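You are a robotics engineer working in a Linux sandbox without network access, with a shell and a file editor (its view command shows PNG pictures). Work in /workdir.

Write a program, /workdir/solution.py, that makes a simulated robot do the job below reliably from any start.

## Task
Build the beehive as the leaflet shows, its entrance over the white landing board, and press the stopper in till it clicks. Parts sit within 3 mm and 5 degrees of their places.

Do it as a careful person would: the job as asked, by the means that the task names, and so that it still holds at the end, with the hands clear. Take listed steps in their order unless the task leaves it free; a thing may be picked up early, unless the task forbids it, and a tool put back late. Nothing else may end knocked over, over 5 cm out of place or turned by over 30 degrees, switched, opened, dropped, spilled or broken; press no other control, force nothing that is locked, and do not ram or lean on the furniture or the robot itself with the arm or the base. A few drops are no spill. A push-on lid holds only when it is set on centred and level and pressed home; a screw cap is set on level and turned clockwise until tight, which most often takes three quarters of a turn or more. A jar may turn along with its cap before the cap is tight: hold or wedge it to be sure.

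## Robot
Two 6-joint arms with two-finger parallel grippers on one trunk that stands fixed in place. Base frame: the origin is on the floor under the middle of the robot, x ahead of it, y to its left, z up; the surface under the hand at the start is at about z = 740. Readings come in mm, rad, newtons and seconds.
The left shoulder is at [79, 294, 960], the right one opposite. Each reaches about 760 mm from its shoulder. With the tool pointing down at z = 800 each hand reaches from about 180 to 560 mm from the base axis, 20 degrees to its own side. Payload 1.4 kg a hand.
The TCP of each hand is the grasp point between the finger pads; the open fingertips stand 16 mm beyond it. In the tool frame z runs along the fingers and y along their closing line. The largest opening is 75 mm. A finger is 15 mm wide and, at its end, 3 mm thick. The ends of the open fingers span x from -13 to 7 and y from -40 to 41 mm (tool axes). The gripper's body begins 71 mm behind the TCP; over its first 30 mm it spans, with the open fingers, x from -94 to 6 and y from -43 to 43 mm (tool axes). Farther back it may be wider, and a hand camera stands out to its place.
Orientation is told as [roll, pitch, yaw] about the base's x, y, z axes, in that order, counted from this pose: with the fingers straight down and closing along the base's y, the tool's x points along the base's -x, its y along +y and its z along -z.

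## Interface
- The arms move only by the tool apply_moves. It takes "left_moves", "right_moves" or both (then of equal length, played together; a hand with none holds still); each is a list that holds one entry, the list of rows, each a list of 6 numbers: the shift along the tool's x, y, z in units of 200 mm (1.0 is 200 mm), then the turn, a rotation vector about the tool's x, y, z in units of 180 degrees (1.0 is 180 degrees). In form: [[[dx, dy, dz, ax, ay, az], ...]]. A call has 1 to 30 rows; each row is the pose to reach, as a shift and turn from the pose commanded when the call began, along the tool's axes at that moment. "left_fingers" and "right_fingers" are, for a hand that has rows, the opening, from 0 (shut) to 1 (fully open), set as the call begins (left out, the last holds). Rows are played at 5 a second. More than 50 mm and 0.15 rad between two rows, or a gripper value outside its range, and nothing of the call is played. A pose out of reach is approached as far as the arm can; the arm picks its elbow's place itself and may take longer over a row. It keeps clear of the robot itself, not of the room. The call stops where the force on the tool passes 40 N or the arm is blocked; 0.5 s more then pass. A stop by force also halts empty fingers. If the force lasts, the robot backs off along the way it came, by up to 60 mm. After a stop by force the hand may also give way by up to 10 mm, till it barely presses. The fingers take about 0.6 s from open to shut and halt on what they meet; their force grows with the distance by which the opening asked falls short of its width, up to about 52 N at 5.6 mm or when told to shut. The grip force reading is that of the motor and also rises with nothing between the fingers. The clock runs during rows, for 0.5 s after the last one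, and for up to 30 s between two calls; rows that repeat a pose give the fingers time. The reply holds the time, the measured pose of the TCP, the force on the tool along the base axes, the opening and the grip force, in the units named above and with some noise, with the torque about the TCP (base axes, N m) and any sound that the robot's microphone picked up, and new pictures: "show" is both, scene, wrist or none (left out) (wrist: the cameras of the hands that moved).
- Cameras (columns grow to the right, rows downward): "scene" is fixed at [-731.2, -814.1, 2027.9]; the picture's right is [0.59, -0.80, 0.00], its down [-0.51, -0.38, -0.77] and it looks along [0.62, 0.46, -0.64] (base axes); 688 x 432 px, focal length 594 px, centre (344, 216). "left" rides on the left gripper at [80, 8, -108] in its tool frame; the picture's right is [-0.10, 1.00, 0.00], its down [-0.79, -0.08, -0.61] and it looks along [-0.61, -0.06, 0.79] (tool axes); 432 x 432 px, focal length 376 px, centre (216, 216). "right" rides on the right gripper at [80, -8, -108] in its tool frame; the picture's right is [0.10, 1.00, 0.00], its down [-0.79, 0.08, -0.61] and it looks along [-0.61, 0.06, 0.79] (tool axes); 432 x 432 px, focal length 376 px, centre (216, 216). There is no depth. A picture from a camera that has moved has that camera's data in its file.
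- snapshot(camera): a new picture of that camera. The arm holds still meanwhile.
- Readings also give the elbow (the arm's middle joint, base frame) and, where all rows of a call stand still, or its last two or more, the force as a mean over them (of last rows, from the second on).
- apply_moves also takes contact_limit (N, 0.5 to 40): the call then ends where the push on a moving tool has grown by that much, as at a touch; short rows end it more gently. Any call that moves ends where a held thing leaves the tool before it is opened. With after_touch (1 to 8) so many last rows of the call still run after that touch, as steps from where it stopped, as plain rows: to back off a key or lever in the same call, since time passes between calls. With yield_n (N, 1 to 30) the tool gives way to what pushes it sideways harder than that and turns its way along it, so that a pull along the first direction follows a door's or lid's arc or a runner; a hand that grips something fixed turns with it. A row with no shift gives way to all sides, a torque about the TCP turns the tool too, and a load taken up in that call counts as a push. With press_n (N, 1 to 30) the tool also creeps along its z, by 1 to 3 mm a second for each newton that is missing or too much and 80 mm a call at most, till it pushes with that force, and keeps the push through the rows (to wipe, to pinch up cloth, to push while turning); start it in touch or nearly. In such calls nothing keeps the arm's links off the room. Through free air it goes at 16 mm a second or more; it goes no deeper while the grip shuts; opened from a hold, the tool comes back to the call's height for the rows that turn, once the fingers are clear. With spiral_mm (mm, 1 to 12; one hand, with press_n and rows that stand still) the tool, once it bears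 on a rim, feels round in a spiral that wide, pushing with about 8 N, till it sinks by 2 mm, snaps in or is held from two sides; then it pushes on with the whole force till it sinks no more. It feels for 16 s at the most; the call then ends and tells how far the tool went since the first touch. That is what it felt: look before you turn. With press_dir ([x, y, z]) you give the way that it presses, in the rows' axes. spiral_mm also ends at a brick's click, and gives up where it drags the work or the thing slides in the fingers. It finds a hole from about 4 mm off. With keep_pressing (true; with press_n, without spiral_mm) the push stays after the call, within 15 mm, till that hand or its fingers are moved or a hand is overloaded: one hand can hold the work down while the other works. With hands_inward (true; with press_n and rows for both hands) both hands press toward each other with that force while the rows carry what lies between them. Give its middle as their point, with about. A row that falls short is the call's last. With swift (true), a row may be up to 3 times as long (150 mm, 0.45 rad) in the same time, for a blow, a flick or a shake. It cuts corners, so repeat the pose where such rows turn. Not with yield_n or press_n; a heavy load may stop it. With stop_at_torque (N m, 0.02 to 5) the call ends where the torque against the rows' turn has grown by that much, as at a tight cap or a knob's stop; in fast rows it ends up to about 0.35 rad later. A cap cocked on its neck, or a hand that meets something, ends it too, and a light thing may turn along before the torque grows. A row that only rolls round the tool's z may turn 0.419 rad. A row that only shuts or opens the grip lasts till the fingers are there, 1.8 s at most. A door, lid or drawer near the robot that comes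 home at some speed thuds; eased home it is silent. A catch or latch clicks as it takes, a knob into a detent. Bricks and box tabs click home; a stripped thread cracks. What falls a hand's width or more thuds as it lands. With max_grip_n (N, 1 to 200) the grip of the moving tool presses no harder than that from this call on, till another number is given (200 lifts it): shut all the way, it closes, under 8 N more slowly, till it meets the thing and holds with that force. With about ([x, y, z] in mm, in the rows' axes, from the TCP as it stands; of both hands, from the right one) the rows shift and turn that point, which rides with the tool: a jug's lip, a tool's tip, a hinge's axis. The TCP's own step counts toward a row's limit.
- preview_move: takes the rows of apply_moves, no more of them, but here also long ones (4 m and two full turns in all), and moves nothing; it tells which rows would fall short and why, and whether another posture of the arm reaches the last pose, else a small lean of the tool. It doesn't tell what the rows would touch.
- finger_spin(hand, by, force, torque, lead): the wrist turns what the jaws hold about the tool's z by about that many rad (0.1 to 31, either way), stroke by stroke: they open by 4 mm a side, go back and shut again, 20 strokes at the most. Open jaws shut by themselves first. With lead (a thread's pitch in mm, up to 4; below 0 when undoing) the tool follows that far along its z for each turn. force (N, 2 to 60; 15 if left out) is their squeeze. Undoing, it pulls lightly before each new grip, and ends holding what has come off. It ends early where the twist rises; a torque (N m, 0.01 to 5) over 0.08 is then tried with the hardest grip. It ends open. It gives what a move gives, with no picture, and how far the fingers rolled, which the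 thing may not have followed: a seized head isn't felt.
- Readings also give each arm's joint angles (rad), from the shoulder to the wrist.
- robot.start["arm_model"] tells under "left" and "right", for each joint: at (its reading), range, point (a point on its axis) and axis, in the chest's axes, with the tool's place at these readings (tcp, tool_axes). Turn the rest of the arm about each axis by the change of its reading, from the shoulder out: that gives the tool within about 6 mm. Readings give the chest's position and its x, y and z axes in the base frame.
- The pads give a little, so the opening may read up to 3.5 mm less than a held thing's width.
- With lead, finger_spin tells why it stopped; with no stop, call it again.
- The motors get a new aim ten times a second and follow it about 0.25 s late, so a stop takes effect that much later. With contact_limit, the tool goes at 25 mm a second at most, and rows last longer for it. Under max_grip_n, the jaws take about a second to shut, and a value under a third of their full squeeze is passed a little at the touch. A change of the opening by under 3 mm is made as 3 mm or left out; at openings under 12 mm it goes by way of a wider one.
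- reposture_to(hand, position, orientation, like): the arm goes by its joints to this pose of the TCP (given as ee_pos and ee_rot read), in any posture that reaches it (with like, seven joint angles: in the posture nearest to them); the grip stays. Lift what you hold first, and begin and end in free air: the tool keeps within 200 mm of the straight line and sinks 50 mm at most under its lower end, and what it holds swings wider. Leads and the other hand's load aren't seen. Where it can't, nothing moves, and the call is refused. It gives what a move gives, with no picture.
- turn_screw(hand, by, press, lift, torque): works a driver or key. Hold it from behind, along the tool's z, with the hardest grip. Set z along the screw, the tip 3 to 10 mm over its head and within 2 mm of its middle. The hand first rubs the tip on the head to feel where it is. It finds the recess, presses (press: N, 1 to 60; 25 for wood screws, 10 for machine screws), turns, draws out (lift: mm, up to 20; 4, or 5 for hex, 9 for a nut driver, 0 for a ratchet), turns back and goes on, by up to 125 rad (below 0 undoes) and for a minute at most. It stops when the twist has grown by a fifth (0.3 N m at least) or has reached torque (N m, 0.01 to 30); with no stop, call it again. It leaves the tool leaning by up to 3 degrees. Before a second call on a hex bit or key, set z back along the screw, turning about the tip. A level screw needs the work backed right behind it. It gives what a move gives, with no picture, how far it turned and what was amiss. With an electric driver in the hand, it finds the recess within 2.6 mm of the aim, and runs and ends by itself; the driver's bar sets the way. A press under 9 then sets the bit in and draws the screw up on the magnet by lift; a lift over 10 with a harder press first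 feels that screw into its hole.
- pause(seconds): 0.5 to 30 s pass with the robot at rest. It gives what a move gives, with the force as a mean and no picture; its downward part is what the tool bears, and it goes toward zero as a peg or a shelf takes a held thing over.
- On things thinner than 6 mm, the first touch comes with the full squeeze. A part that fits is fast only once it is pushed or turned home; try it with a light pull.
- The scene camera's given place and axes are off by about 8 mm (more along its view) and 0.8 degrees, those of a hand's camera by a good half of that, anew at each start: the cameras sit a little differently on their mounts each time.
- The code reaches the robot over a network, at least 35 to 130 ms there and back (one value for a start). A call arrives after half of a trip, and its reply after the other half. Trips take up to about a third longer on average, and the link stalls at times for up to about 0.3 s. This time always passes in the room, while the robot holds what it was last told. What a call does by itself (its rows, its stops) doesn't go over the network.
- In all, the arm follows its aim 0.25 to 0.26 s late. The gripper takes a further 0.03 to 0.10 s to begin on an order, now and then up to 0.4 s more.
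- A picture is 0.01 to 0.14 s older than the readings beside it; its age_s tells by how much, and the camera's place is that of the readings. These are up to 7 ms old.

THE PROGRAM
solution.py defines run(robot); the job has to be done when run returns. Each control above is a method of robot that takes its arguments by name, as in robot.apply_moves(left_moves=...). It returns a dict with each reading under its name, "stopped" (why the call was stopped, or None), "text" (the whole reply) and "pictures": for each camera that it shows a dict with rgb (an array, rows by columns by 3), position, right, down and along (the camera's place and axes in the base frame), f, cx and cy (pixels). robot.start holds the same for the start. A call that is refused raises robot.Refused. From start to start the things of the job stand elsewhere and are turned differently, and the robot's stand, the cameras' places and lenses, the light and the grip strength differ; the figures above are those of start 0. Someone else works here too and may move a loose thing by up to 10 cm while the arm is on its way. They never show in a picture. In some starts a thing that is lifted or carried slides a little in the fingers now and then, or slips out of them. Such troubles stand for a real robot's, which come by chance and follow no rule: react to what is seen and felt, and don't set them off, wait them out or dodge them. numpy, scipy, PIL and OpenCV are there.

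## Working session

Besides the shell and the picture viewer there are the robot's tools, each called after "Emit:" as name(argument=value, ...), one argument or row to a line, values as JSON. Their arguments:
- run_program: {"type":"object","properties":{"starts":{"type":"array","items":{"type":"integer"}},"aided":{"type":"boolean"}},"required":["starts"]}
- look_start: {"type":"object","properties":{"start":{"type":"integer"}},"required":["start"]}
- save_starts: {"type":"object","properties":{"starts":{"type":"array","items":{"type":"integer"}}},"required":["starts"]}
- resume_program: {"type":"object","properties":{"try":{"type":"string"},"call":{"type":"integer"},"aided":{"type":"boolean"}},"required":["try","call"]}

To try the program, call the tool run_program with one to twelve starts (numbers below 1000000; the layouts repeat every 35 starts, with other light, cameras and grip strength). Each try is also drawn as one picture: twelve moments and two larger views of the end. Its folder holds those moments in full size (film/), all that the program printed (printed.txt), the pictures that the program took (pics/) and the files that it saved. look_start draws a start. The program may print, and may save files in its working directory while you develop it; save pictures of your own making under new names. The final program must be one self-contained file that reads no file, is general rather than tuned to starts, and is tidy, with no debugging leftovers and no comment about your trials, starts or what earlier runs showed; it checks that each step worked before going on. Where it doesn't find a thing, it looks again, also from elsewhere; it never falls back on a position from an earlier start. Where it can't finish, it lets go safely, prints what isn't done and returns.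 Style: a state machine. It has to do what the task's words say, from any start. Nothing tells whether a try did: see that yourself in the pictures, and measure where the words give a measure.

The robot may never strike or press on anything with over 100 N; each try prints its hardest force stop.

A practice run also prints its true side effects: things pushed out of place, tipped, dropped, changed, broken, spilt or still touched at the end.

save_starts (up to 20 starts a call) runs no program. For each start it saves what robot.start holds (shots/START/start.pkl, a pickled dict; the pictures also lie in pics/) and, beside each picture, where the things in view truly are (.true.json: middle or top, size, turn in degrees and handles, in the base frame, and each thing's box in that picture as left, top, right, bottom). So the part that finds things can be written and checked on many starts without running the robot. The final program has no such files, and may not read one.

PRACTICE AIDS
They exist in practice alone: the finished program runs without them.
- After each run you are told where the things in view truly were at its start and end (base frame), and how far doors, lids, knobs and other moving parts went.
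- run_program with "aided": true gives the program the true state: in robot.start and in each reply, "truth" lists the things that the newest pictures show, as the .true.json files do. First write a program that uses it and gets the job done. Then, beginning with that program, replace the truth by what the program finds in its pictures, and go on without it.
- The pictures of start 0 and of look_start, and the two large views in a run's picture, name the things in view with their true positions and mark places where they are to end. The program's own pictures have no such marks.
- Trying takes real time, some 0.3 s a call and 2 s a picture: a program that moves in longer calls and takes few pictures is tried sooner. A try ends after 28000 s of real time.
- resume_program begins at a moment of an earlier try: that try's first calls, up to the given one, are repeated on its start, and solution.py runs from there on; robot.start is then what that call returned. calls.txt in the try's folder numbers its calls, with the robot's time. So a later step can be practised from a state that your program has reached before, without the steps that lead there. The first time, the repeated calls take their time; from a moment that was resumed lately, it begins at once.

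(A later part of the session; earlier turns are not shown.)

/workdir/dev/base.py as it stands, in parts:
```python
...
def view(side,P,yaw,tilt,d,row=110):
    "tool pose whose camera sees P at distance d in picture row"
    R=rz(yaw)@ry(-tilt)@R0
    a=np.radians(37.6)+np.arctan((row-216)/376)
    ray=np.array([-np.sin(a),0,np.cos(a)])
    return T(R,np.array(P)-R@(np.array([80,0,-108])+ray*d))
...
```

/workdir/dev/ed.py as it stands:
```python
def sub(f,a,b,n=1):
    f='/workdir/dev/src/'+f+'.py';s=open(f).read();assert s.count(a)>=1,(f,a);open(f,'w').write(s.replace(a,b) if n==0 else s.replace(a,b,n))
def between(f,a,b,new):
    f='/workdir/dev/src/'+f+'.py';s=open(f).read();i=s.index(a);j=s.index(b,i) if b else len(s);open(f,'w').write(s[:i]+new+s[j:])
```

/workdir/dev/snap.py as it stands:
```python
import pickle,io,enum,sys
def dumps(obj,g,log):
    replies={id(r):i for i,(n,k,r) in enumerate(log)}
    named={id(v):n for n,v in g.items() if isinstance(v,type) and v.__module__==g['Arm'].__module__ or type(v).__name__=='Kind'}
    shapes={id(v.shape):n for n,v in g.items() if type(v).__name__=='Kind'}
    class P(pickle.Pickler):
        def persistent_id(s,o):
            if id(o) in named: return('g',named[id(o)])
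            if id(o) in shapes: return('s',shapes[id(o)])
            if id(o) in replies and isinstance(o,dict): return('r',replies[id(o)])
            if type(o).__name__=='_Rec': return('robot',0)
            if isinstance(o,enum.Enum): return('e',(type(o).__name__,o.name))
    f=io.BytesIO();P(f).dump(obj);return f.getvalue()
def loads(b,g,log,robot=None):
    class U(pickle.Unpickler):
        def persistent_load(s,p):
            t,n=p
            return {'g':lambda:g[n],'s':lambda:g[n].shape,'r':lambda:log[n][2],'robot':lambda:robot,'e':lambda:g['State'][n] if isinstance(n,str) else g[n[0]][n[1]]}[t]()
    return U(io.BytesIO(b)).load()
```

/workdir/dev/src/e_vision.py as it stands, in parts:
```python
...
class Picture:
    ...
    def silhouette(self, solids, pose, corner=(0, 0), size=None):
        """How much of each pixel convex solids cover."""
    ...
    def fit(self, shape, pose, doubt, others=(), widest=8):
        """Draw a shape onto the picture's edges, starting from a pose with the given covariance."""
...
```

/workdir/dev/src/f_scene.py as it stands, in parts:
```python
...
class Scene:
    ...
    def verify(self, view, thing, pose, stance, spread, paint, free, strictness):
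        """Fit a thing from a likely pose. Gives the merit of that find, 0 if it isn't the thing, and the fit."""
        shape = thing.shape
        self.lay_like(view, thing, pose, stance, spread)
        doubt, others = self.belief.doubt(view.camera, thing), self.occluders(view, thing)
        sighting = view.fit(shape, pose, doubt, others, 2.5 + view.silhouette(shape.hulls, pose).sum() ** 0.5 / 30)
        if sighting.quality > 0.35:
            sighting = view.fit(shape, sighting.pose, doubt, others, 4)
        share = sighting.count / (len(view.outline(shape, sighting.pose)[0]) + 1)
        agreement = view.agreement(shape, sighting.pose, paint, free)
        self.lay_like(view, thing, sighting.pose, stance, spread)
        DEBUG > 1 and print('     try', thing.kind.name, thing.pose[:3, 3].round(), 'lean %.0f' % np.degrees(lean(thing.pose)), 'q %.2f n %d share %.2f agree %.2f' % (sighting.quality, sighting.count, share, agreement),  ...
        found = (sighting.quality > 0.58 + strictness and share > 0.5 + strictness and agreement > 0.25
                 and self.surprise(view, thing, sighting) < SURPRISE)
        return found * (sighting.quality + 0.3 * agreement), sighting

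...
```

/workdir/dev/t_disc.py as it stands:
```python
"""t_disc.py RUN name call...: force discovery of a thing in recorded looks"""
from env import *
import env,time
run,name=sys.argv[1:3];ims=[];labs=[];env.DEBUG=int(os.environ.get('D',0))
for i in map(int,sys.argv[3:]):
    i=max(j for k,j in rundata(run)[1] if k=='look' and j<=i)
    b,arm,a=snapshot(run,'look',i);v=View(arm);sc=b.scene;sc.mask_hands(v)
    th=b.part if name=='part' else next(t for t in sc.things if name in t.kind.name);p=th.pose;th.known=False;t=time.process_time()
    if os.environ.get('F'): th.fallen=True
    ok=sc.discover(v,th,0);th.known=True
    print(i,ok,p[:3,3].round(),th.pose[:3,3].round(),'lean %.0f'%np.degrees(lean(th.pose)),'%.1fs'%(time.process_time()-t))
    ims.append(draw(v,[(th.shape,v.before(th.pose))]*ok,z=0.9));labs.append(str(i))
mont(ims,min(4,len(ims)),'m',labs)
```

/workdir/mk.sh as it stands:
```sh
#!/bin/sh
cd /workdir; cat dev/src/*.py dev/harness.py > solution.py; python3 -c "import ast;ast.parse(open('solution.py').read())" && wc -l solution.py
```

View /workdir/pics/m.png

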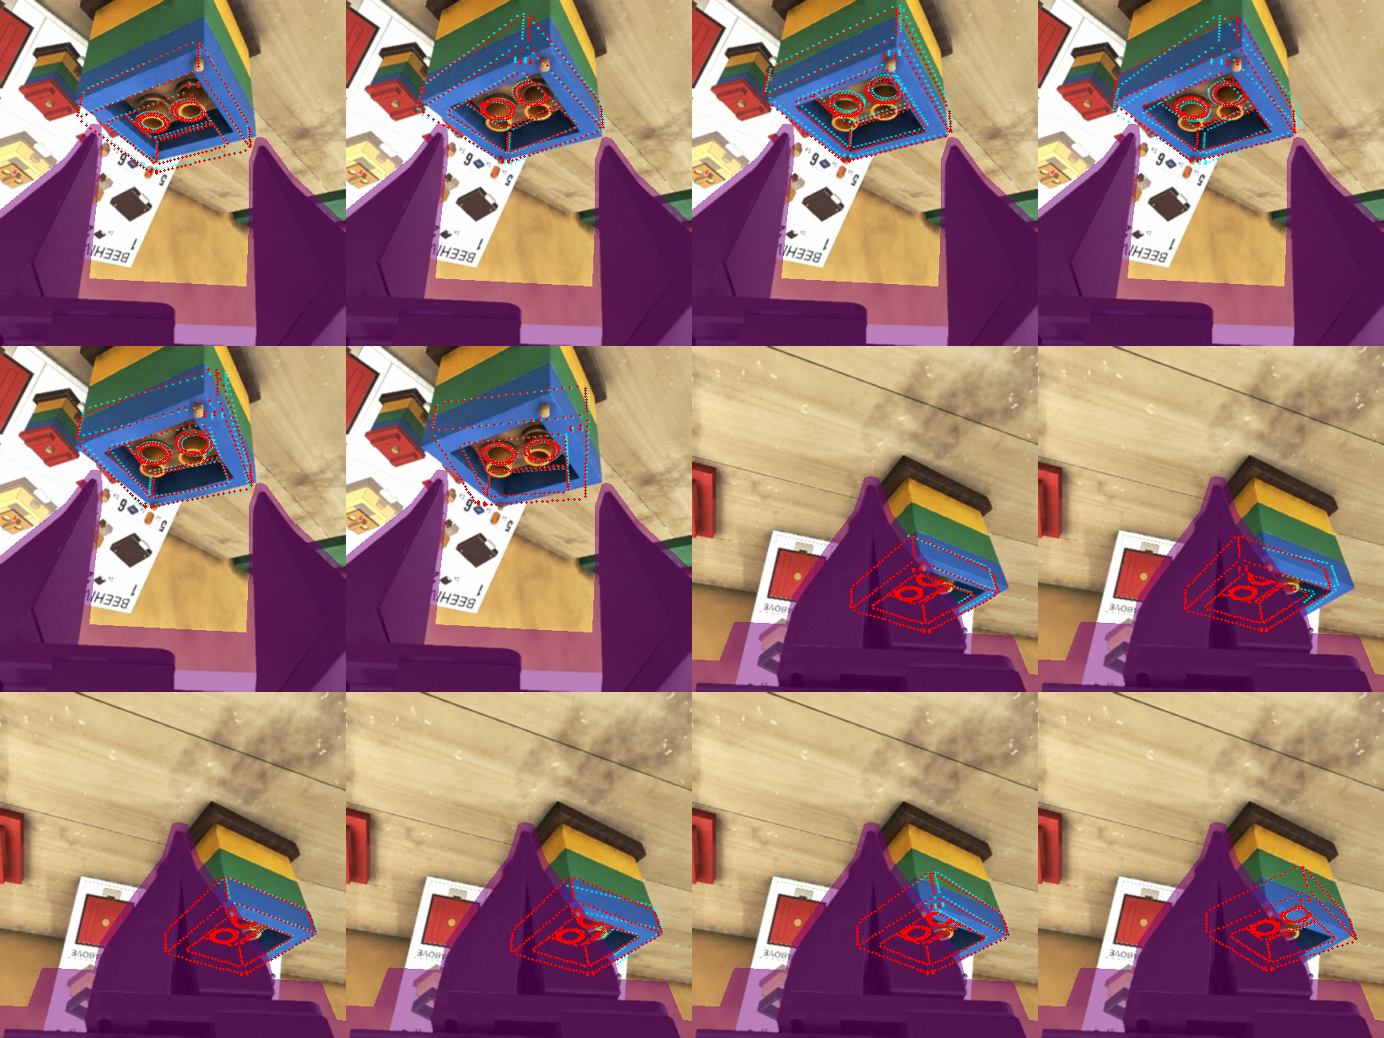

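```bash
cd /workdir/dev; python3 - <<'EOF'
from ed import *
sub('f_scene','''        sighting = view.fit(shape, pose, doubt, others, 2.5 + view.silhouette(shape.hulls, pose).sum() ** 0.5 / 30)
        if sighting.quality > 0.35:
            sighting = view.fit(shape, sighting.pose, doubt, others, 4)
''','''        widest = 2.5 + view.silhouette(shape.hulls, pose).sum() ** 0.5 / 30
        sighting = view.fit(shape, pose, doubt, others, widest)
        for widest, needless in ((widest, 0.7), (widest, 0.6), (4, 1)):
            if 0.3 < sighting.quality < needless:
                sighting = view.fit(shape, sighting.pose, doubt, others, widest)
''')
EOF
D=2 python3 t_disc.py 019_start12 blue 165; python3 t_scene.py 011_start6 011_start19 | cut -c1-300; cd ..; ./mk.sh
```

```text
     try blue honey box [526. 160. 869.] lean 0 q 0.33 n 343 share 0.84 agree 0.02 20
     try blue honey box [509. 138. 869.] lean 0 q 0.29 n 277 share 0.69 agree 0.65 2
     try blue honey box [506. 140. 869.] lean 0 q 0.83 n 253 share 0.61 agree 0.90 2
     try blue honey box [506. 140. 869.] lean 0 q 0.83 n 303 share 0.73 agree 0.90 2
     try blue honey box [506. 140. 869.] lean 0 q 0.83 n 301 share 0.73 agree 0.90 1
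     try blue honey box [509. 148. 869.] lean 0 q 0.26 n 296 share 0.74 agree 0.37 1
165 True [509. 142. 869.] [507. 142. 868.] lean 0 0.8s
011_start6 22s flo(-0,-1,0°) yel(-1,0,-0°)? gre(-1,-1,-1°) blu(-2,-0,-0°) roo(0,-2,0°) leaf [758. 157. 872.] -87 | [] seale:notruth[ 827. -383.] seale:notruth[ 813. -474.] hol(1,-4,1°) div(-1,-4,-0°) spo(1,-5,0°) cup(1,-4,-0°) cup(2,-4,0°) sto(2,-6,0°)
011_start19 22s flo(1,5,-0°) yel(-0,4,-1°)? gre(-0,3,-0°) blu(2,4,-0°) roo(1,2,0°) leaf [643.  84. 872.] -94 | [([670.0, 81.0, 873.0], -95.0)] seale:LOST seale:LOST hol(-1,2,-0°) div(-1,2,-0°) spo(1,3,0°) cup(-1,4,-0°) cup(2,0,0°) sto(-0,0,0°)
2137 solution.py
```

Emit:
run_program(
  starts=[2,3,5,9,13,15,18,20,22,23,24,12],
  aided=true,
)

```text
start 2: the program ran to its end; ended at 500 s after 215 calls; force stops 0; side effects: none; picture: runs/020_start2/film.png
truly, at the start (base frame, mm): hive floor middle [339.0, 110.0, 759.0], turned -17.0 degrees; yellow nest box middle [300.0, 320.0, 770.0], turned -93.0 degrees; entrance spout middle [360.0, -183.0, 753.0], turned -169.0 degrees; brood divider middle [716.0, -188.0, 752.0], turned 3.0 degrees; green brood box middle [524.0, 357.0, 770.0], turned 99.0 degrees; blue honey box middle [586.0, 593.0, 763.0], turned 29.0 degrees; feeder cup middle [358.0, -314.0, 753.0], turned -19.0 degrees; feeder cup middle [490.0, -180.0, 753.0], turned 9.0 degrees; red hive roof middle [559.0, -8.0, 758.0], turned -77.0 degrees; vent stopper middle [337.0, -85.0, 753.0], turned 0.0 degrees; stopper holder middle [470.0, -295.0, 748.0], turned -90.0 degrees
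truly, at the end (base frame, mm): hive floor middle [339.0, 110.0, 759.0], turned -17.0 degrees; yellow nest box middle [344.0, 125.0, 798.0], turned -17.0 degrees; green brood box middle [343.0, 124.0, 848.0], turned -17.0 degrees; blue honey box middle [343.0, 124.0, 891.0], turned -17.0 degrees; red hive roof middle [342.0, 124.0, 922.0], turned -17.0 degrees; vent stopper middle [342.0, 124.0, 924.0], turned 28.0 degrees; stopper holder middle [470.0, -295.0, 748.0], turned -90.0 degrees
FINISH #213 t=496 
real 763 cpu 45 sim 499.5 calls 216 pics 117

start 3: the program ran to its end; ended at 505 s after 220 calls; force stops 0; side effects: none; picture: runs/020_start3/film.png
truly, at the start (base frame, mm): hive floor middle [419.0, 69.0, 759.0], turned -84.0 degrees; yellow nest box middle [357.0, 261.0, 770.0], turned -91.0 degrees; entrance spout middle [653.0, -243.0, 753.0], turned -109.0 degrees; brood divider middle [334.0, -103.0, 752.0], turned 72.0 degrees; green brood box middle [539.0, 259.0, 770.0], turned -96.0 degrees; blue honey box middle [525.0, 465.0, 763.0], turned -162.0 degrees; feeder cup middle [236.0, -128.0, 753.0], turned -144.0 degrees; feeder cup middle [486.0, -246.0, 753.0], turned 131.0 degrees; red hive roof middle [527.0, -124.0, 758.0], turned -86.0 degrees; vent stopper middle [321.0, -353.0, 753.0], turned -107.0 degrees; stopper holder middle [420.0, -345.0, 748.0], turned -90.0 degrees
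truly, at the end (base frame, mm): hive floor middle [419.0, 69.0, 759.0], turned -84.0 degrees; yellow nest box middle [434.0, 70.0, 798.0], turned -84.0 degrees; entrance spout middle [363.0, 62.0, 791.0], turned -84.0 degrees; green brood box middle [434.0, 71.0, 848.0], turned -84.0 degrees; blue honey box middle [434.0, 71.0, 891.0], turned 96.0 degrees; red hive roof middle [433.0, 70.0, 922.0], turned -84.0 degrees; vent stopper middle [433.0, 70.0, 924.0], turned -27.0 degrees; stopper holder middle [420.0, -345.0, 748.0], turned -90.0 degrees
FINISH #218 t=501 
real 842 cpu 38 sim 505.4 calls 221 pics 107

start 5: the program ran to its end; ended at 490 s after 202 calls; force stops 0; side effects: none; picture: runs/020_start5/film.png
truly, at the start (base frame, mm): hive floor middle [440.0, 120.0, 759.0], turned -90.0 degrees; yellow nest box middle [380.0, 293.0, 770.0], turned 93.0 degrees; entrance spout middle [414.0, -209.0, 753.0], turned -20.0 degrees; brood divider middle [304.0, -160.0, 752.0], turned -1.0 degrees; green brood box middle [556.0, 335.0, 770.0], turned -102.0 degrees; blue honey box middle [464.0, 514.0, 763.0], turned 172.0 degrees; feeder cup middle [387.0, -31.0, 753.0], turned 73.0 degrees; feeder cup middle [446.0, -129.0, 753.0], turned -1.0 degrees; red hive roof middle [557.0, -71.0, 758.0], turned -86.0 degrees; vent stopper middle [412.0, -339.0, 753.0], turned -39.0 degrees; stopper holder middle [470.0, -295.0, 748.0], turned -90.0 degrees
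truly, at the end (base frame, mm): hive floor middle [440.0, 120.0, 759.0], turned -90.0 degrees; yellow nest box middle [455.0, 120.0, 798.0], turned -90.0 degrees; entrance spout middle [384.0, 120.0, 791.0], turned -90.0 degrees; green brood box middle [455.0, 120.0, 848.0], turned -90.0 degrees; blue honey box middle [455.0, 120.0, 891.0], turned 90.0 degrees; red hive roof middle [454.0, 119.0, 922.0], turned -90.0 degrees; vent stopper middle [454.0, 119.0, 924.0], turned 10.0 degrees; stopper holder middle [470.0, -295.0, 748.0], turned -90.0 degrees
FINISH #200 t=486 
real 768 cpu 56 sim 490.4 calls 203 pics 105

start 9: the program ran to its end; ended at 462 s after 191 calls; force stops 0; side effects: none; picture: runs/020_start9/film.png
truly, at the start (base frame, mm): hive floor middle [432.0, 128.0, 759.0], turned -87.0 degrees; yellow nest box middle [362.0, 342.0, 770.0], turned 94.0 degrees; entrance spout middle [256.0, -285.0, 753.0], turned 157.0 degrees; brood divider middle [331.0, -32.0, 752.0], turned 92.0 degrees; green brood box middle [579.0, 333.0, 770.0], turned -98.0 degrees; blue honey box middle [462.0, 544.0, 763.0], turned -72.0 degrees; feeder cup middle [560.0, -292.0, 753.0], turned -3.0 degrees; feeder cup middle [490.0, -392.0, 753.0], turned 97.0 degrees; red hive roof middle [548.0, -114.0, 758.0], turned -93.0 degrees; vent stopper middle [410.0, -138.0, 753.0], turned 166.0 degrees; stopper holder middle [470.0, -295.0, 748.0], turned -90.0 degrees
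truly, at the end (base frame, mm): hive floor middle [432.0, 128.0, 759.0], turned -87.0 degrees; yellow nest box middle [447.0, 129.0, 798.0], turned -87.0 degrees; entrance spout middle [376.0, 126.0, 791.0], turned -87.0 degrees; green brood box middle [447.0, 129.0, 848.0], turned -87.0 degrees; blue honey box middle [447.0, 129.0, 891.0], turned -87.0 degrees; red hive roof middle [446.0, 129.0, 922.0], turned -87.0 degrees; vent stopper middle [446.0, 129.0, 924.0], turned -177.0 degrees; stopper holder middle [470.0, -295.0, 748.0], turned -90.0 degrees
FINISH #189 t=457 
real 683 cpu 50 sim 461.5 calls 192 pics 102

start 13: the program ran to its end; ended at 471 s after 203 calls; force stops 0; side effects: none; picture: runs/020_start13/film.png
truly, at the start (base frame, mm): hive floor middle [395.0, 70.0, 759.0], turned 2.0 degrees; yellow nest box middle [335.0, 292.0, 770.0], turned -88.0 degrees; entrance spout middle [507.0, -376.0, 753.0], turned -29.0 degrees; brood divider middle [317.0, -260.0, 752.0], turned -177.0 degrees; green brood box middle [523.0, 275.0, 770.0], turned -1.0 degrees; blue honey box middle [505.0, 491.0, 763.0], turned 134.0 degrees; feeder cup middle [545.0, -314.0, 753.0], turned -158.0 degrees; feeder cup middle [514.0, -464.0, 753.0], turned -145.0 degrees; red hive roof middle [488.0, -160.0, 758.0], turned -102.0 degrees; vent stopper middle [600.0, -297.0, 753.0], turned -40.0 degrees; stopper holder middle [420.0, -345.0, 748.0], turned -90.0 degrees
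truly, at the end (base frame, mm): hive floor middle [395.0, 70.0, 759.0], turned 2.0 degrees; yellow nest box middle [394.0, 85.0, 798.0], turned 2.0 degrees; entrance spout middle [397.0, 14.0, 791.0], turned 2.0 degrees; green brood box middle [394.0, 85.0, 848.0], turned 2.0 degrees; blue honey box middle [394.0, 84.0, 891.0], turned -178.0 degrees; red hive roof middle [394.0, 84.0, 922.0], turned 2.0 degrees; vent stopper middle [394.0, 84.0, 924.0], turned 11.0 degrees; stopper holder middle [420.0, -345.0, 748.0], turned -90.0 degrees
FINISH #201 t=467 
real 687 cpu 40 sim 471.0 calls 204 pics 105

start 15: the program ran to its end; ended at 607 s after 250 calls; force stops 0; side effects: none; picture: runs/020_start15/film.png
truly, at the start (base frame, mm): hive floor middle [413.0, 125.0, 759.0], turned -88.0 degrees; yellow nest box middle [328.0, 357.0, 770.0], turned -55.0 degrees; entrance spout middle [367.0, -184.0, 753.0], turned 23.0 degrees; brood divider middle [295.0, -69.0, 752.0], turned 62.0 degrees; green brood box middle [515.0, 320.0, 770.0], turned -90.0 degrees; blue honey box middle [413.0, 577.0, 763.0], turned 120.0 degrees; feeder cup middle [476.0, -403.0, 753.0], turned 159.0 degrees; feeder cup middle [644.0, -256.0, 753.0], turned 45.0 degrees; red hive roof middle [505.0, -116.0, 758.0], turned -94.0 degrees; vent stopper middle [576.0, -310.0, 753.0], turned 169.0 degrees; stopper holder middle [420.0, -295.0, 748.0], turned -90.0 degrees; leaflet middle [711.0, 210.0, 873.0], turned -86.0 degrees
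truly, at the end (base frame, mm): hive floor middle [413.0, 125.0, 759.0], turned -88.0 degrees; yellow nest box middle [428.0, 126.0, 798.0], turned -88.0 degrees; entrance spout middle [357.0, 123.0, 791.0], turned -87.0 degrees; green brood box middle [428.0, 125.0, 848.0], turned -88.0 degrees; blue honey box middle [427.0, 125.0, 891.0], turned 92.0 degrees; red hive roof middle [427.0, 125.0, 922.0], turned -88.0 degrees; vent stopper middle [427.0, 125.0, 924.0], turned -147.0 degrees; stopper holder middle [420.0, -295.0, 748.0], turned -90.0 degrees
FINISH #248 t=603 
real 922 cpu 59 sim 606.7 calls 251 pics 127

start 18: the program ran to its end; ended at 543 s after 225 calls; force stops 0; side effects: none; picture: runs/020_start18/film.png
truly, at the start (base frame, mm): hive floor middle [436.0, 138.0, 759.0], turned -91.0 degrees; yellow nest box middle [255.0, 324.0, 770.0], turned -76.0 degrees; entrance spout middle [332.0, -63.0, 753.0], turned 71.0 degrees; brood divider middle [219.0, 42.0, 752.0], turned -163.0 degrees; green brood box middle [432.0, 339.0, 770.0], turned -85.0 degrees; blue honey box middle [433.0, 548.0, 763.0], turned 72.0 degrees; feeder cup middle [319.0, -356.0, 753.0], turned 88.0 degrees; feeder cup middle [285.0, -198.0, 753.0], turned 146.0 degrees; red hive roof middle [578.0, -230.0, 758.0], turned 176.0 degrees; vent stopper middle [482.0, -99.0, 753.0], turned -143.0 degrees; stopper holder middle [370.0, -295.0, 748.0], turned -90.0 degrees; leaflet middle [683.0, 114.0, 873.0], turned -87.0 degrees
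truly, at the end (base frame, mm): hive floor middle [436.0, 138.0, 759.0], turned -91.0 degrees; yellow nest box middle [451.0, 138.0, 798.0], turned -91.0 degrees; entrance spout middle [379.0, 139.0, 791.0], turned -91.0 degrees; green brood box middle [451.0, 138.0, 848.0], turned -91.0 degrees; blue honey box middle [450.0, 139.0, 891.0], turned -91.0 degrees; red hive roof middle [450.0, 139.0, 922.0], turned -91.0 degrees; vent stopper middle [450.0, 139.0, 924.0], turned -114.0 degrees; stopper holder middle [370.0, -295.0, 748.0], turned -90.0 degrees
FINISH #223 t=539 
real 802 cpu 60 sim 543.3 calls 226 pics 115

start 20: the program ran to its end; ended at 491 s after 204 calls; force stops 0; side effects: none; picture: runs/020_start20/film.png
truly, at the start (base frame, mm): hive floor middle [345.0, 114.0, 759.0], turned -176.0 degrees; yellow nest box middle [365.0, 327.0, 770.0], turned -95.0 degrees; entrance spout middle [394.0, -70.0, 753.0], turned -11.0 degrees; brood divider middle [330.0, -189.0, 752.0], turned 175.0 degrees; green brood box middle [545.0, 257.0, 770.0], turned -109.0 degrees; blue honey box middle [477.0, 545.0, 763.0], turned -69.0 degrees; feeder cup middle [648.0, -274.0, 753.0], turned 87.0 degrees; feeder cup middle [460.0, -394.0, 753.0], turned 92.0 degrees; red hive roof middle [607.0, -38.0, 758.0], turned -94.0 degrees; vent stopper middle [606.0, -197.0, 753.0], turned -122.0 degrees; stopper holder middle [470.0, -295.0, 748.0], turned -90.0 degrees
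truly, at the end (base frame, mm): hive floor middle [345.0, 114.0, 759.0], turned -176.0 degrees; yellow nest box middle [346.0, 98.0, 798.0], turned -176.0 degrees; entrance spout middle [341.0, 169.0, 791.0], turned -176.0 degrees; green brood box middle [346.0, 98.0, 848.0], turned -176.0 degrees; blue honey box middle [345.0, 98.0, 891.0], turned -176.0 degrees; red hive roof middle [345.0, 97.0, 922.0], turned 4.0 degrees; vent stopper middle [345.0, 97.0, 924.0], turned -76.0 degrees; stopper holder middle [470.0, -295.0, 748.0], turned -90.0 degrees
FINISH #202 t=487 
real 723 cpu 47 sim 490.7 calls 205 pics 105

start 22: the program ran to its end; ended at 573 s after 243 calls; force stops 0; side effects: none; picture: runs/020_start22/film.png
truly, at the start (base frame, mm): hive floor middle [391.0, 164.0, 759.0], turned -91.0 degrees; yellow nest box middle [332.0, 365.0, 770.0], turned 89.0 degrees; entrance spout middle [528.0, 66.0, 753.0], turned 152.0 degrees; brood divider middle [344.0, -125.0, 752.0], turned -1.0 degrees; green brood box middle [501.0, 364.0, 770.0], turned -91.0 degrees; blue honey box middle [526.0, 608.0, 763.0], turned 69.0 degrees; feeder cup middle [386.0, -320.0, 753.0], turned -123.0 degrees; feeder cup middle [604.0, -326.0, 753.0], turned -60.0 degrees; red hive roof middle [508.0, -75.0, 758.0], turned -91.0 degrees; vent stopper middle [636.0, -253.0, 753.0], turned -91.0 degrees; stopper holder middle [420.0, -245.0, 748.0], turned -90.0 degrees; leaflet middle [719.0, 143.0, 873.0], turned -94.0 degrees
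truly, at the end (base frame, mm): hive floor middle [391.0, 164.0, 759.0], turned -91.0 degrees; yellow nest box middle [407.0, 164.0, 798.0], turned -91.0 degrees; entrance spout middle [335.0, 165.0, 791.0], turned -90.0 degrees; green brood box middle [406.0, 164.0, 848.0], turned -91.0 degrees; blue honey box middle [406.0, 164.0, 891.0], turned 89.0 degrees; red hive roof middle [406.0, 164.0, 922.0], turned -91.0 degrees; vent stopper middle [406.0, 164.0, 924.0], turned -58.0 degrees; stopper holder middle [420.0, -245.0, 748.0], turned -90.0 degrees
FINISH #241 t=569 
real 923 cpu 53 sim 572.5 calls 244 pics 124

start 23: the program ran to its end; ended at 508 s after 212 calls; force stops 0; side effects: none; picture: runs/020_start23/film.png
truly, at the start (base frame, mm): hive floor middle [340.0, 67.0, 759.0], turned -94.0 degrees; yellow nest box middle [352.0, 290.0, 770.0], turned -85.0 degrees; entrance spout middle [503.0, -334.0, 753.0], turned -176.0 degrees; brood divider middle [359.0, -134.0, 752.0], turned -10.0 degrees; green brood box middle [525.0, 279.0, 770.0], turned -94.0 degrees; blue honey box middle [528.0, 498.0, 763.0], turned 165.0 degrees; feeder cup middle [318.0, -228.0, 753.0], turned -139.0 degrees; feeder cup middle [259.0, -171.0, 753.0], turned -159.0 degrees; red hive roof middle [511.0, -136.0, 758.0], turned -91.0 degrees; vent stopper middle [605.0, -389.0, 753.0], turned 104.0 degrees; stopper holder middle [420.0, -345.0, 748.0], turned -90.0 degrees; leaflet middle [726.0, 56.0, 873.0], turned -94.0 degrees
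truly, at the end (base frame, mm): hive floor middle [340.0, 67.0, 759.0], turned -94.0 degrees; red hive roof middle [354.0, 65.0, 922.0], turned -94.0 degrees; vent stopper middle [354.0, 65.0, 924.0], turned 174.0 degrees; stopper holder middle [420.0, -345.0, 748.0], turned -90.0 degrees
FINISH #210 t=503 
real 802 cpu 46 sim 507.6 calls 213 pics 108

start 24: the program ran to its end; ended at 624 s after 255 calls; force stops 0; side effects: none; picture: runs/020_start24/film.png
truly, at the start (base frame, mm): hive floor middle [501.0, 82.0, 759.0], turned -180.0 degrees; yellow nest box middle [440.0, 270.0, 770.0], turned -90.0 degrees; entrance spout middle [302.0, -170.0, 753.0], turned 69.0 degrees; brood divider middle [465.0, -216.0, 752.0], turned 174.0 degrees; green brood box middle [616.0, 277.0, 770.0], turned 89.0 degrees; blue honey box middle [447.0, 456.0, 763.0], turned -113.0 degrees; feeder cup middle [495.0, -106.0, 753.0], turned -172.0 degrees; feeder cup middle [656.0, 62.0, 753.0], turned -73.0 degrees; red hive roof middle [623.0, -138.0, 758.0], turned -81.0 degrees; vent stopper middle [367.0, -319.0, 753.0], turned -32.0 degrees; stopper holder middle [520.0, -345.0, 748.0], turned -90.0 degrees
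truly, at the end (base frame, mm): hive floor middle [501.0, 82.0, 759.0], turned -180.0 degrees; yellow nest box middle [501.0, 67.0, 798.0], turned -180.0 degrees; entrance spout middle [500.0, 138.0, 791.0], turned -179.0 degrees; green brood box middle [500.0, 66.0, 848.0], turned 0.0 degrees; red hive roof middle [499.0, 65.0, 922.0], turned 0.0 degrees; vent stopper middle [499.0, 65.0, 924.0], turned 13.0 degrees; stopper holder middle [520.0, -345.0, 748.0], turned -90.0 degrees
FINISH #253 t=620 
real 1028 cpu 89 sim 624.3 calls 256 pics 132

start 12: the program ran to its end; ended at 600 s after 245 calls; force stops 0; side effects: none; picture: runs/020_start12/film.png
truly, at the start (base frame, mm): hive floor middle [510.0, 154.0, 759.0], turned 170.0 degrees; yellow nest box middle [285.0, 301.0, 770.0], turned 106.0 degrees; entrance spout middle [348.0, 2.0, 753.0], turned -113.0 degrees; brood divider middle [261.0, 105.0, 752.0], turned 59.0 degrees; green brood box middle [470.0, 391.0, 770.0], turned -92.0 degrees; blue honey box middle [507.0, 579.0, 763.0], turned -24.0 degrees; feeder cup middle [622.0, -185.0, 753.0], turned -68.0 degrees; feeder cup middle [328.0, -136.0, 753.0], turned 153.0 degrees; red hive roof middle [483.0, -65.0, 758.0], turned -2.0 degrees; vent stopper middle [244.0, -92.0, 753.0], turned -21.0 degrees; stopper holder middle [420.0, -245.0, 748.0], turned -90.0 degrees; leaflet middle [724.0, 132.0, 873.0], turned -89.0 degrees
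truly, at the end (base frame, mm): hive floor middle [510.0, 154.0, 759.0], turned 170.0 degrees; yellow nest box middle [507.0, 139.0, 798.0], turned 170.0 degrees; entrance spout middle [520.0, 209.0, 791.0], turned 169.0 degrees; green brood box middle [507.0, 139.0, 848.0], turned 170.0 degrees; blue honey box middle [506.0, 138.0, 891.0], turned -10.0 degrees; red hive roof middle [506.0, 138.0, 922.0], turned -10.0 degrees; vent stopper middle [506.0, 138.0, 924.0], turned 37.0 degrees; stopper holder middle [420.0, -245.0, 748.0], turned -90.0 degrees
FINISH #243 t=594 
real 939 cpu 53 sim 599.9 calls 246 pics 121
```

```bash
cd /workdir/dev; cp -r src src_020; for s in 2 3 5 9 13 15 18 20 22 23 24 12; do echo "--- $s: snap $(grep -c snap ../runs/020_start$s/out.txt) press $(grep '  press' ../runs/020_start$s/out.txt | awk '{printf "%s ",$2}') | $(grep -E '^(PARK|FIND|LOST|PRESS|EXAMINE)' ../runs/020_start$s/out.txt | awk '{printf "%s%s ",$1,$2}')"; grep -E "ELSEWHERE.*(box|cup|spout|stopper |roof|divider|floor)|NOTE|tight" ../runs/020_start$s/out.txt | grep -v snap | cut -c1-170; done
```

```text
--- 2: snap 1 press 14 20 25  | EXAMINE#16 EXAMINE#104 PRESS#202 
   NOTE call 70 right OOR: row 11 (row 11: the arm would meet the robot's body; short by 5.0 mm and 0.017 rad)
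   NOTE call 72 right OOR: row 1 (row 1: the arm would meet the robot's body; short by 6.0 mm and 0.017 rad)
   NOTE call 73 right OOR: row 1 (row 1: the arm would meet the robot's body; short by 4.0 mm and 0.0 rad)
   NOTE call 74 right OOR: row 1 (row 1: the arm would meet the robot's body; short by 4.0 mm and 0.0 rad)
   NOTE call 75 right OOR: row 1 (row 1: the arm would meet the robot's body; short by 4.0 mm and 0.0 rad)
   NOTE call 76 right OOR: row 1 (row 1: the arm would meet the robot's body; short by 8.0 mm and 0.017 rad)
   NOTE call 81 right OOR: row 5 (row 5: the arm would meet the robot's body; short by 3.0 mm and 0.0 rad)
   NOTE call 82 right OOR: row 1 (row 1: the arm would meet the robot's body; short by 10.0 mm and 0.017 rad)
   NOTE call 83 right OOR: row 1 (row 1: the arm would meet the robot's body; short by 6.0 mm and 0.017 rad)
--- 3: snap 1 press 14 20 25 30 35 39 43 14 20 25 30 35 39  | EXAMINE#16 PRESS#185 PRESS#202 
   NOTE call 199 stopped in row 6 (left hand): the arm was blocked (hand on something outside); 
   NOTE call 216 stopped in row 1 (left hand): the arm was blocked (hand on something outside); 
--- 5: snap 1 press 14 20 25  | EXAMINE#16 PRESS#185 
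--- 9: snap 1 press 4.5 14 20  | EXAMINE#16 PRESS#50 PRESS#179 
--- 13: snap 1 press 4.5 14 20 25  | EXAMINE#16 PRESS#56 PRESS#188 
  tight path -5.5 room 8.6 True
--- 15: snap 1 press 14 20 25  | EXAMINE#16 PARK#89 PARK#192 FIND#199 PRESS#234 
  tight path -8.3 room 7.3 True
--- 18: snap 1 press 14 20 25 30  | EXAMINE#16 EXAMINE#17 FIND#107 PRESS#211 
  tight path -11.1 room 7.5 True
  tight path -10.0 room -3.5 True
   ELSEWHERE call 107 blue honey box [369.0, 579.0, 763.0] 69.0 0 was [[433.0, 548.0, 763.0]]
   ELSEWHERE call 108 blue honey box [347.0, 589.0, 763.0] 68.0 0 was [[369.0, 579.0, 763.0]]
--- 20: snap 1 press 14 20 25  | EXAMINE#16 PRESS#189 
   ELSEWHERE call 39 entrance spout [399.0, -74.0, 756.0] -11.0 1 was [[394.0, -70.0, 753.0]]
   ELSEWHERE call 172 vent stopper [577.0, -251.0, 753.0] -124.0 0 was [[606.0, -197.0, 753.0]]
--- 22: snap 1 press 4.5 14 20 25  | EXAMINE#16 EXAMINE#17 PRESS#66 EXAMINE#112 PRESS#227 
   ELSEWHERE call 112 green brood box [456.0, 434.0, 770.0] -88.0 0 was [[501.0, 364.0, 770.0]]
--- 23: snap 1 press 4.5 14 20 25  | EXAMINE#16 FIND#18 EXAMINE#19 PRESS#56 PRESS#197 
   ELSEWHERE call 18 yellow nest box [318.0, 359.0, 770.0] -86.0 0 was [[351.0, 293.0, 770.0]]
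--- 24: snap 1 press 14 20 25  | EXAMINE#16 LOST#108 PARK#176 PRESS#238 
   ELSEWHERE call 40 entrance spout [324.0, -142.0, 753.0] 68.0 0 was [[302.0, -170.0, 753.0]]
   ELSEWHERE call 41 entrance spout [364.0, -92.0, 753.0] 66.0 0 was [[324.0, -142.0, 753.0]]
   NOTE call 108 stopped in row 4 (left hand): the held thing left the tool; 
  tight path -18.2 room -7.0 False
--- 12: snap 1 press 14 20 25  | EXAMINE#16 PARK#86 PRESS#232 
   ELSEWHERE call 51 brood divider [331.0, 47.0, 752.0] 55.0 0 was [[261.0, 105.0, 752.0]]
```

```bash
cd /workdir; ls; cat mk.sh; wc -l dev/src/*; cat dev/harness.py
```

```text
dev
mk.sh
pics
runs
shots
solution.py
start0
tools_sum.py
#!/bin/sh
cd /workdir; cat dev/src/*.py dev/harness.py > solution.py; python3 -c "import ast;ast.parse(open('solution.py').read())" && wc -l solution.py
   181 dev/src/a_geometry.py
   249 dev/src/b_models.py
    96 dev/src/c_belief.py
   185 dev/src/d_arm.py
   225 dev/src/e_vision.py
   399 dev/src/f_scene.py
   272 dev/src/g_planner.py
   452 dev/src/h_task.py
  2059 total


# ---------------------------------------------------------------- DEV HARNESS
import pickle as _pk, time as _tm, traceback as _tb, sys as _sys, os as _os, glob as _gl
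_sys.path.insert(0, '/workdir/dev')
import snap as _snap
np.set_printoptions(precision=1, suppress=True, linewidth=200)
D6 = np.array([1, 1, 1, 57.3, 57.3, 57.3])
KN = [k.name for k, _, _ in ASSEMBLY] + ["hive floor"]
class _Rec:
    def __init__(s, robot):
        s.r = robot; s.start = robot.start; s.Refused = robot.Refused; s.log = [('start', {}, robot.start)]; s.truth = {}; s._note(robot.start); s.snaps = {}; s.b = None
    def _note(s, r):
        got = {}
        for t in r.get('truth') or []: got.setdefault(t['name'], []).append(t)
        b = getattr(s, 'b', None) if 'b' in s.__dict__ else None
        for n, ts in got.items():
            s.__dict__.setdefault('ever', {}).setdefault(n, [])
            for t in ts:
                if b is not None and s.ever[n] and n in KN and min([norm(np.subtract(t['centre'], u)) for u in s.ever[n]] + [999]) > 4 and not any(a.load and a.load.kind.name == n for a in b.scene.arms) and not any(u.kind.name == n for u in b.scene.hive()[1:]) and not (b.leg and b.leg.base and b.part.kind.name == n and norm(b.leg.goal()[:2, 3] - t['centre'][:2]) < 8):
                    print('   ELSEWHERE call', len(s.log) - 1, n, t['centre'], t['yaw'], t['tilt'], 'was', s.ever[n][-1:])
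                if not s.ever[n] or min(norm(np.subtract(t['centre'], u)) for u in s.ever[n]) > 1: s.ever[n].append(t['centre'])
        s.truth.update(got); s.fresh = got; s.clock = r.get('clock')
    def __getattr__(s, n):
        def f(**k):
            try: r = getattr(s.r, n)(**k)
            except s.Refused as e:
                s.log.append((n, k, str(e))); print('   REFUSED', e); raise
            s.log.append((n, k, r)); s._note(r)
            t = [l for l in r['text'].split('\n') if ('of reach' in l or not l.startswith(('left', 'right', 'chest', 'clock'))) and l.strip()]
            t = [l.replace('hand out of reach, approached as far as the arm can', 'OOR').replace('the commanded pose is now the measured one', '')[:130] for l in t if not l.startswith('stops so far')]
            if t: print('   NOTE call', len(s.log) - 1, *t)
            return r
        return f
View.__getstate__ = lambda s: {k: (np.packbits(v) if k == 'blocked' else v) for k, v in s.__dict__.items() if k not in ('rgb', 'tint', 'grain')}
View.__setstate__ = lambda s, d: s.__dict__.update(d, blocked=np.unpackbits(d['blocked']).reshape(432, 432) > 0)
_observe = Scene.observe
def _obs(self, arm, *a, **k):
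    if REC.b is not None: REC.snaps['look', len(REC.log) - 1] = _snap.dumps((REC.b, arm, a), globals(), REC.log)
    return _observe(self, arm, *a, **k)
Scene.observe = _obs
def _resume(robot):
    if not robot.start['clock']: return None
    for d in open('/workdir/dev/resume.txt').read().split():
        d = '/workdir/runs/' + d; log = _pk.load(open(d + '/log.pkl', 'rb')); snaps = _pk.load(open(d + '/snaps.pkl', 'rb'))
        c = [(abs(log[i][2]['clock'] - robot.start['clock']) + sum(norm(np.subtract(log[i][2][s + '_ee_pos'], robot.start[s + '_ee_pos'])) for s in ('left', 'right')), i) for k, i in snaps if k == 'state']
        e, i = min(c)
        if e < 12:
            print('resumed', d, i, round(e, 1)); REC.log[:] = log[:i + 1]
            for n, k, r in REC.log: isinstance(r, dict) and REC._note(r)
            return _snap.loads(snaps['state', i], globals(), REC.log, REC)
    raise Exception('no snapshot')
def run(robot):
    global REC
    REC = _Rec(robot); out = _sys.stdout; _sys.stdout = open('out.txt', 'w', buffering=1); t = _tm.time()
    try:
        got = _resume(robot)
        if got: got[0].run(got[1])
        else: Builder(REC).run()
    except Exception: _tb.print_exc(file=_sys.stdout)
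    print('real', round(_tm.time() - t), 'cpu', round(_tm.process_time()), 'sim', REC.clock, 'calls', len(REC.log), 'pics', sum(len(r.get('pictures') or {}) for n, k, r in REC.log if isinstance(r, dict)))
    _sys.stdout = out; _pk.dump(REC.log, open('log.pkl', 'wb')); _pk.dump(REC.snaps, open('snaps.pkl', 'wb'))
    print(''.join(open('out.txt').readlines()[-2:])[-200:])

DEBUG = 1
def TRACE(b, state):
    REC.b = b; i = len(REC.log) - 1
    if ('state', i) not in REC.snaps: REC.snaps['state', i] = _snap.dumps((b, state), globals(), REC.log)
    print('%s #%d t=%.0f %s' % (state.name, i, REC.clock, b.part.kind.name if b.part and state.name == 'APPROACH' else ''))
    if len(REC.log) > 900: raise Exception('too long')
def TRUTH(b):
    try:
        ts = REC.fresh.get(b.part.kind.name); base = REC.truth[b.leg.base.kind.name][0]
        t = min(ts, key=lambda t: norm(np.subtract(t['centre'], b.part.pose[:3, 3])))
        def P(t): return shift(np.r_[t['centre'][:2], t['centre'][2] - t['size'][2] / 2]) @ turn(Z, rad(t['yaw'])) @ shift([0, {'hive floor': 15, 'entrance spout': 1}.get(t['name'], 0), 0])
        Pb = P(base); Pb = min((Pb @ turn(Z, k * np.pi) for k in (0, 1)), key=lambda p: norm(p[:3, :3] - b.leg.base.pose[:3, :3]))
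        return '| true %s yaw %d tilt %s' % ((inv(b.leg.place) @ inv(Pb) @ P(t))[:3, 3].round(1), (t['yaw'] - base['yaw'] + 90) % 180 - 90, t.get('tilt'))
    except Exception as e: return ''
```

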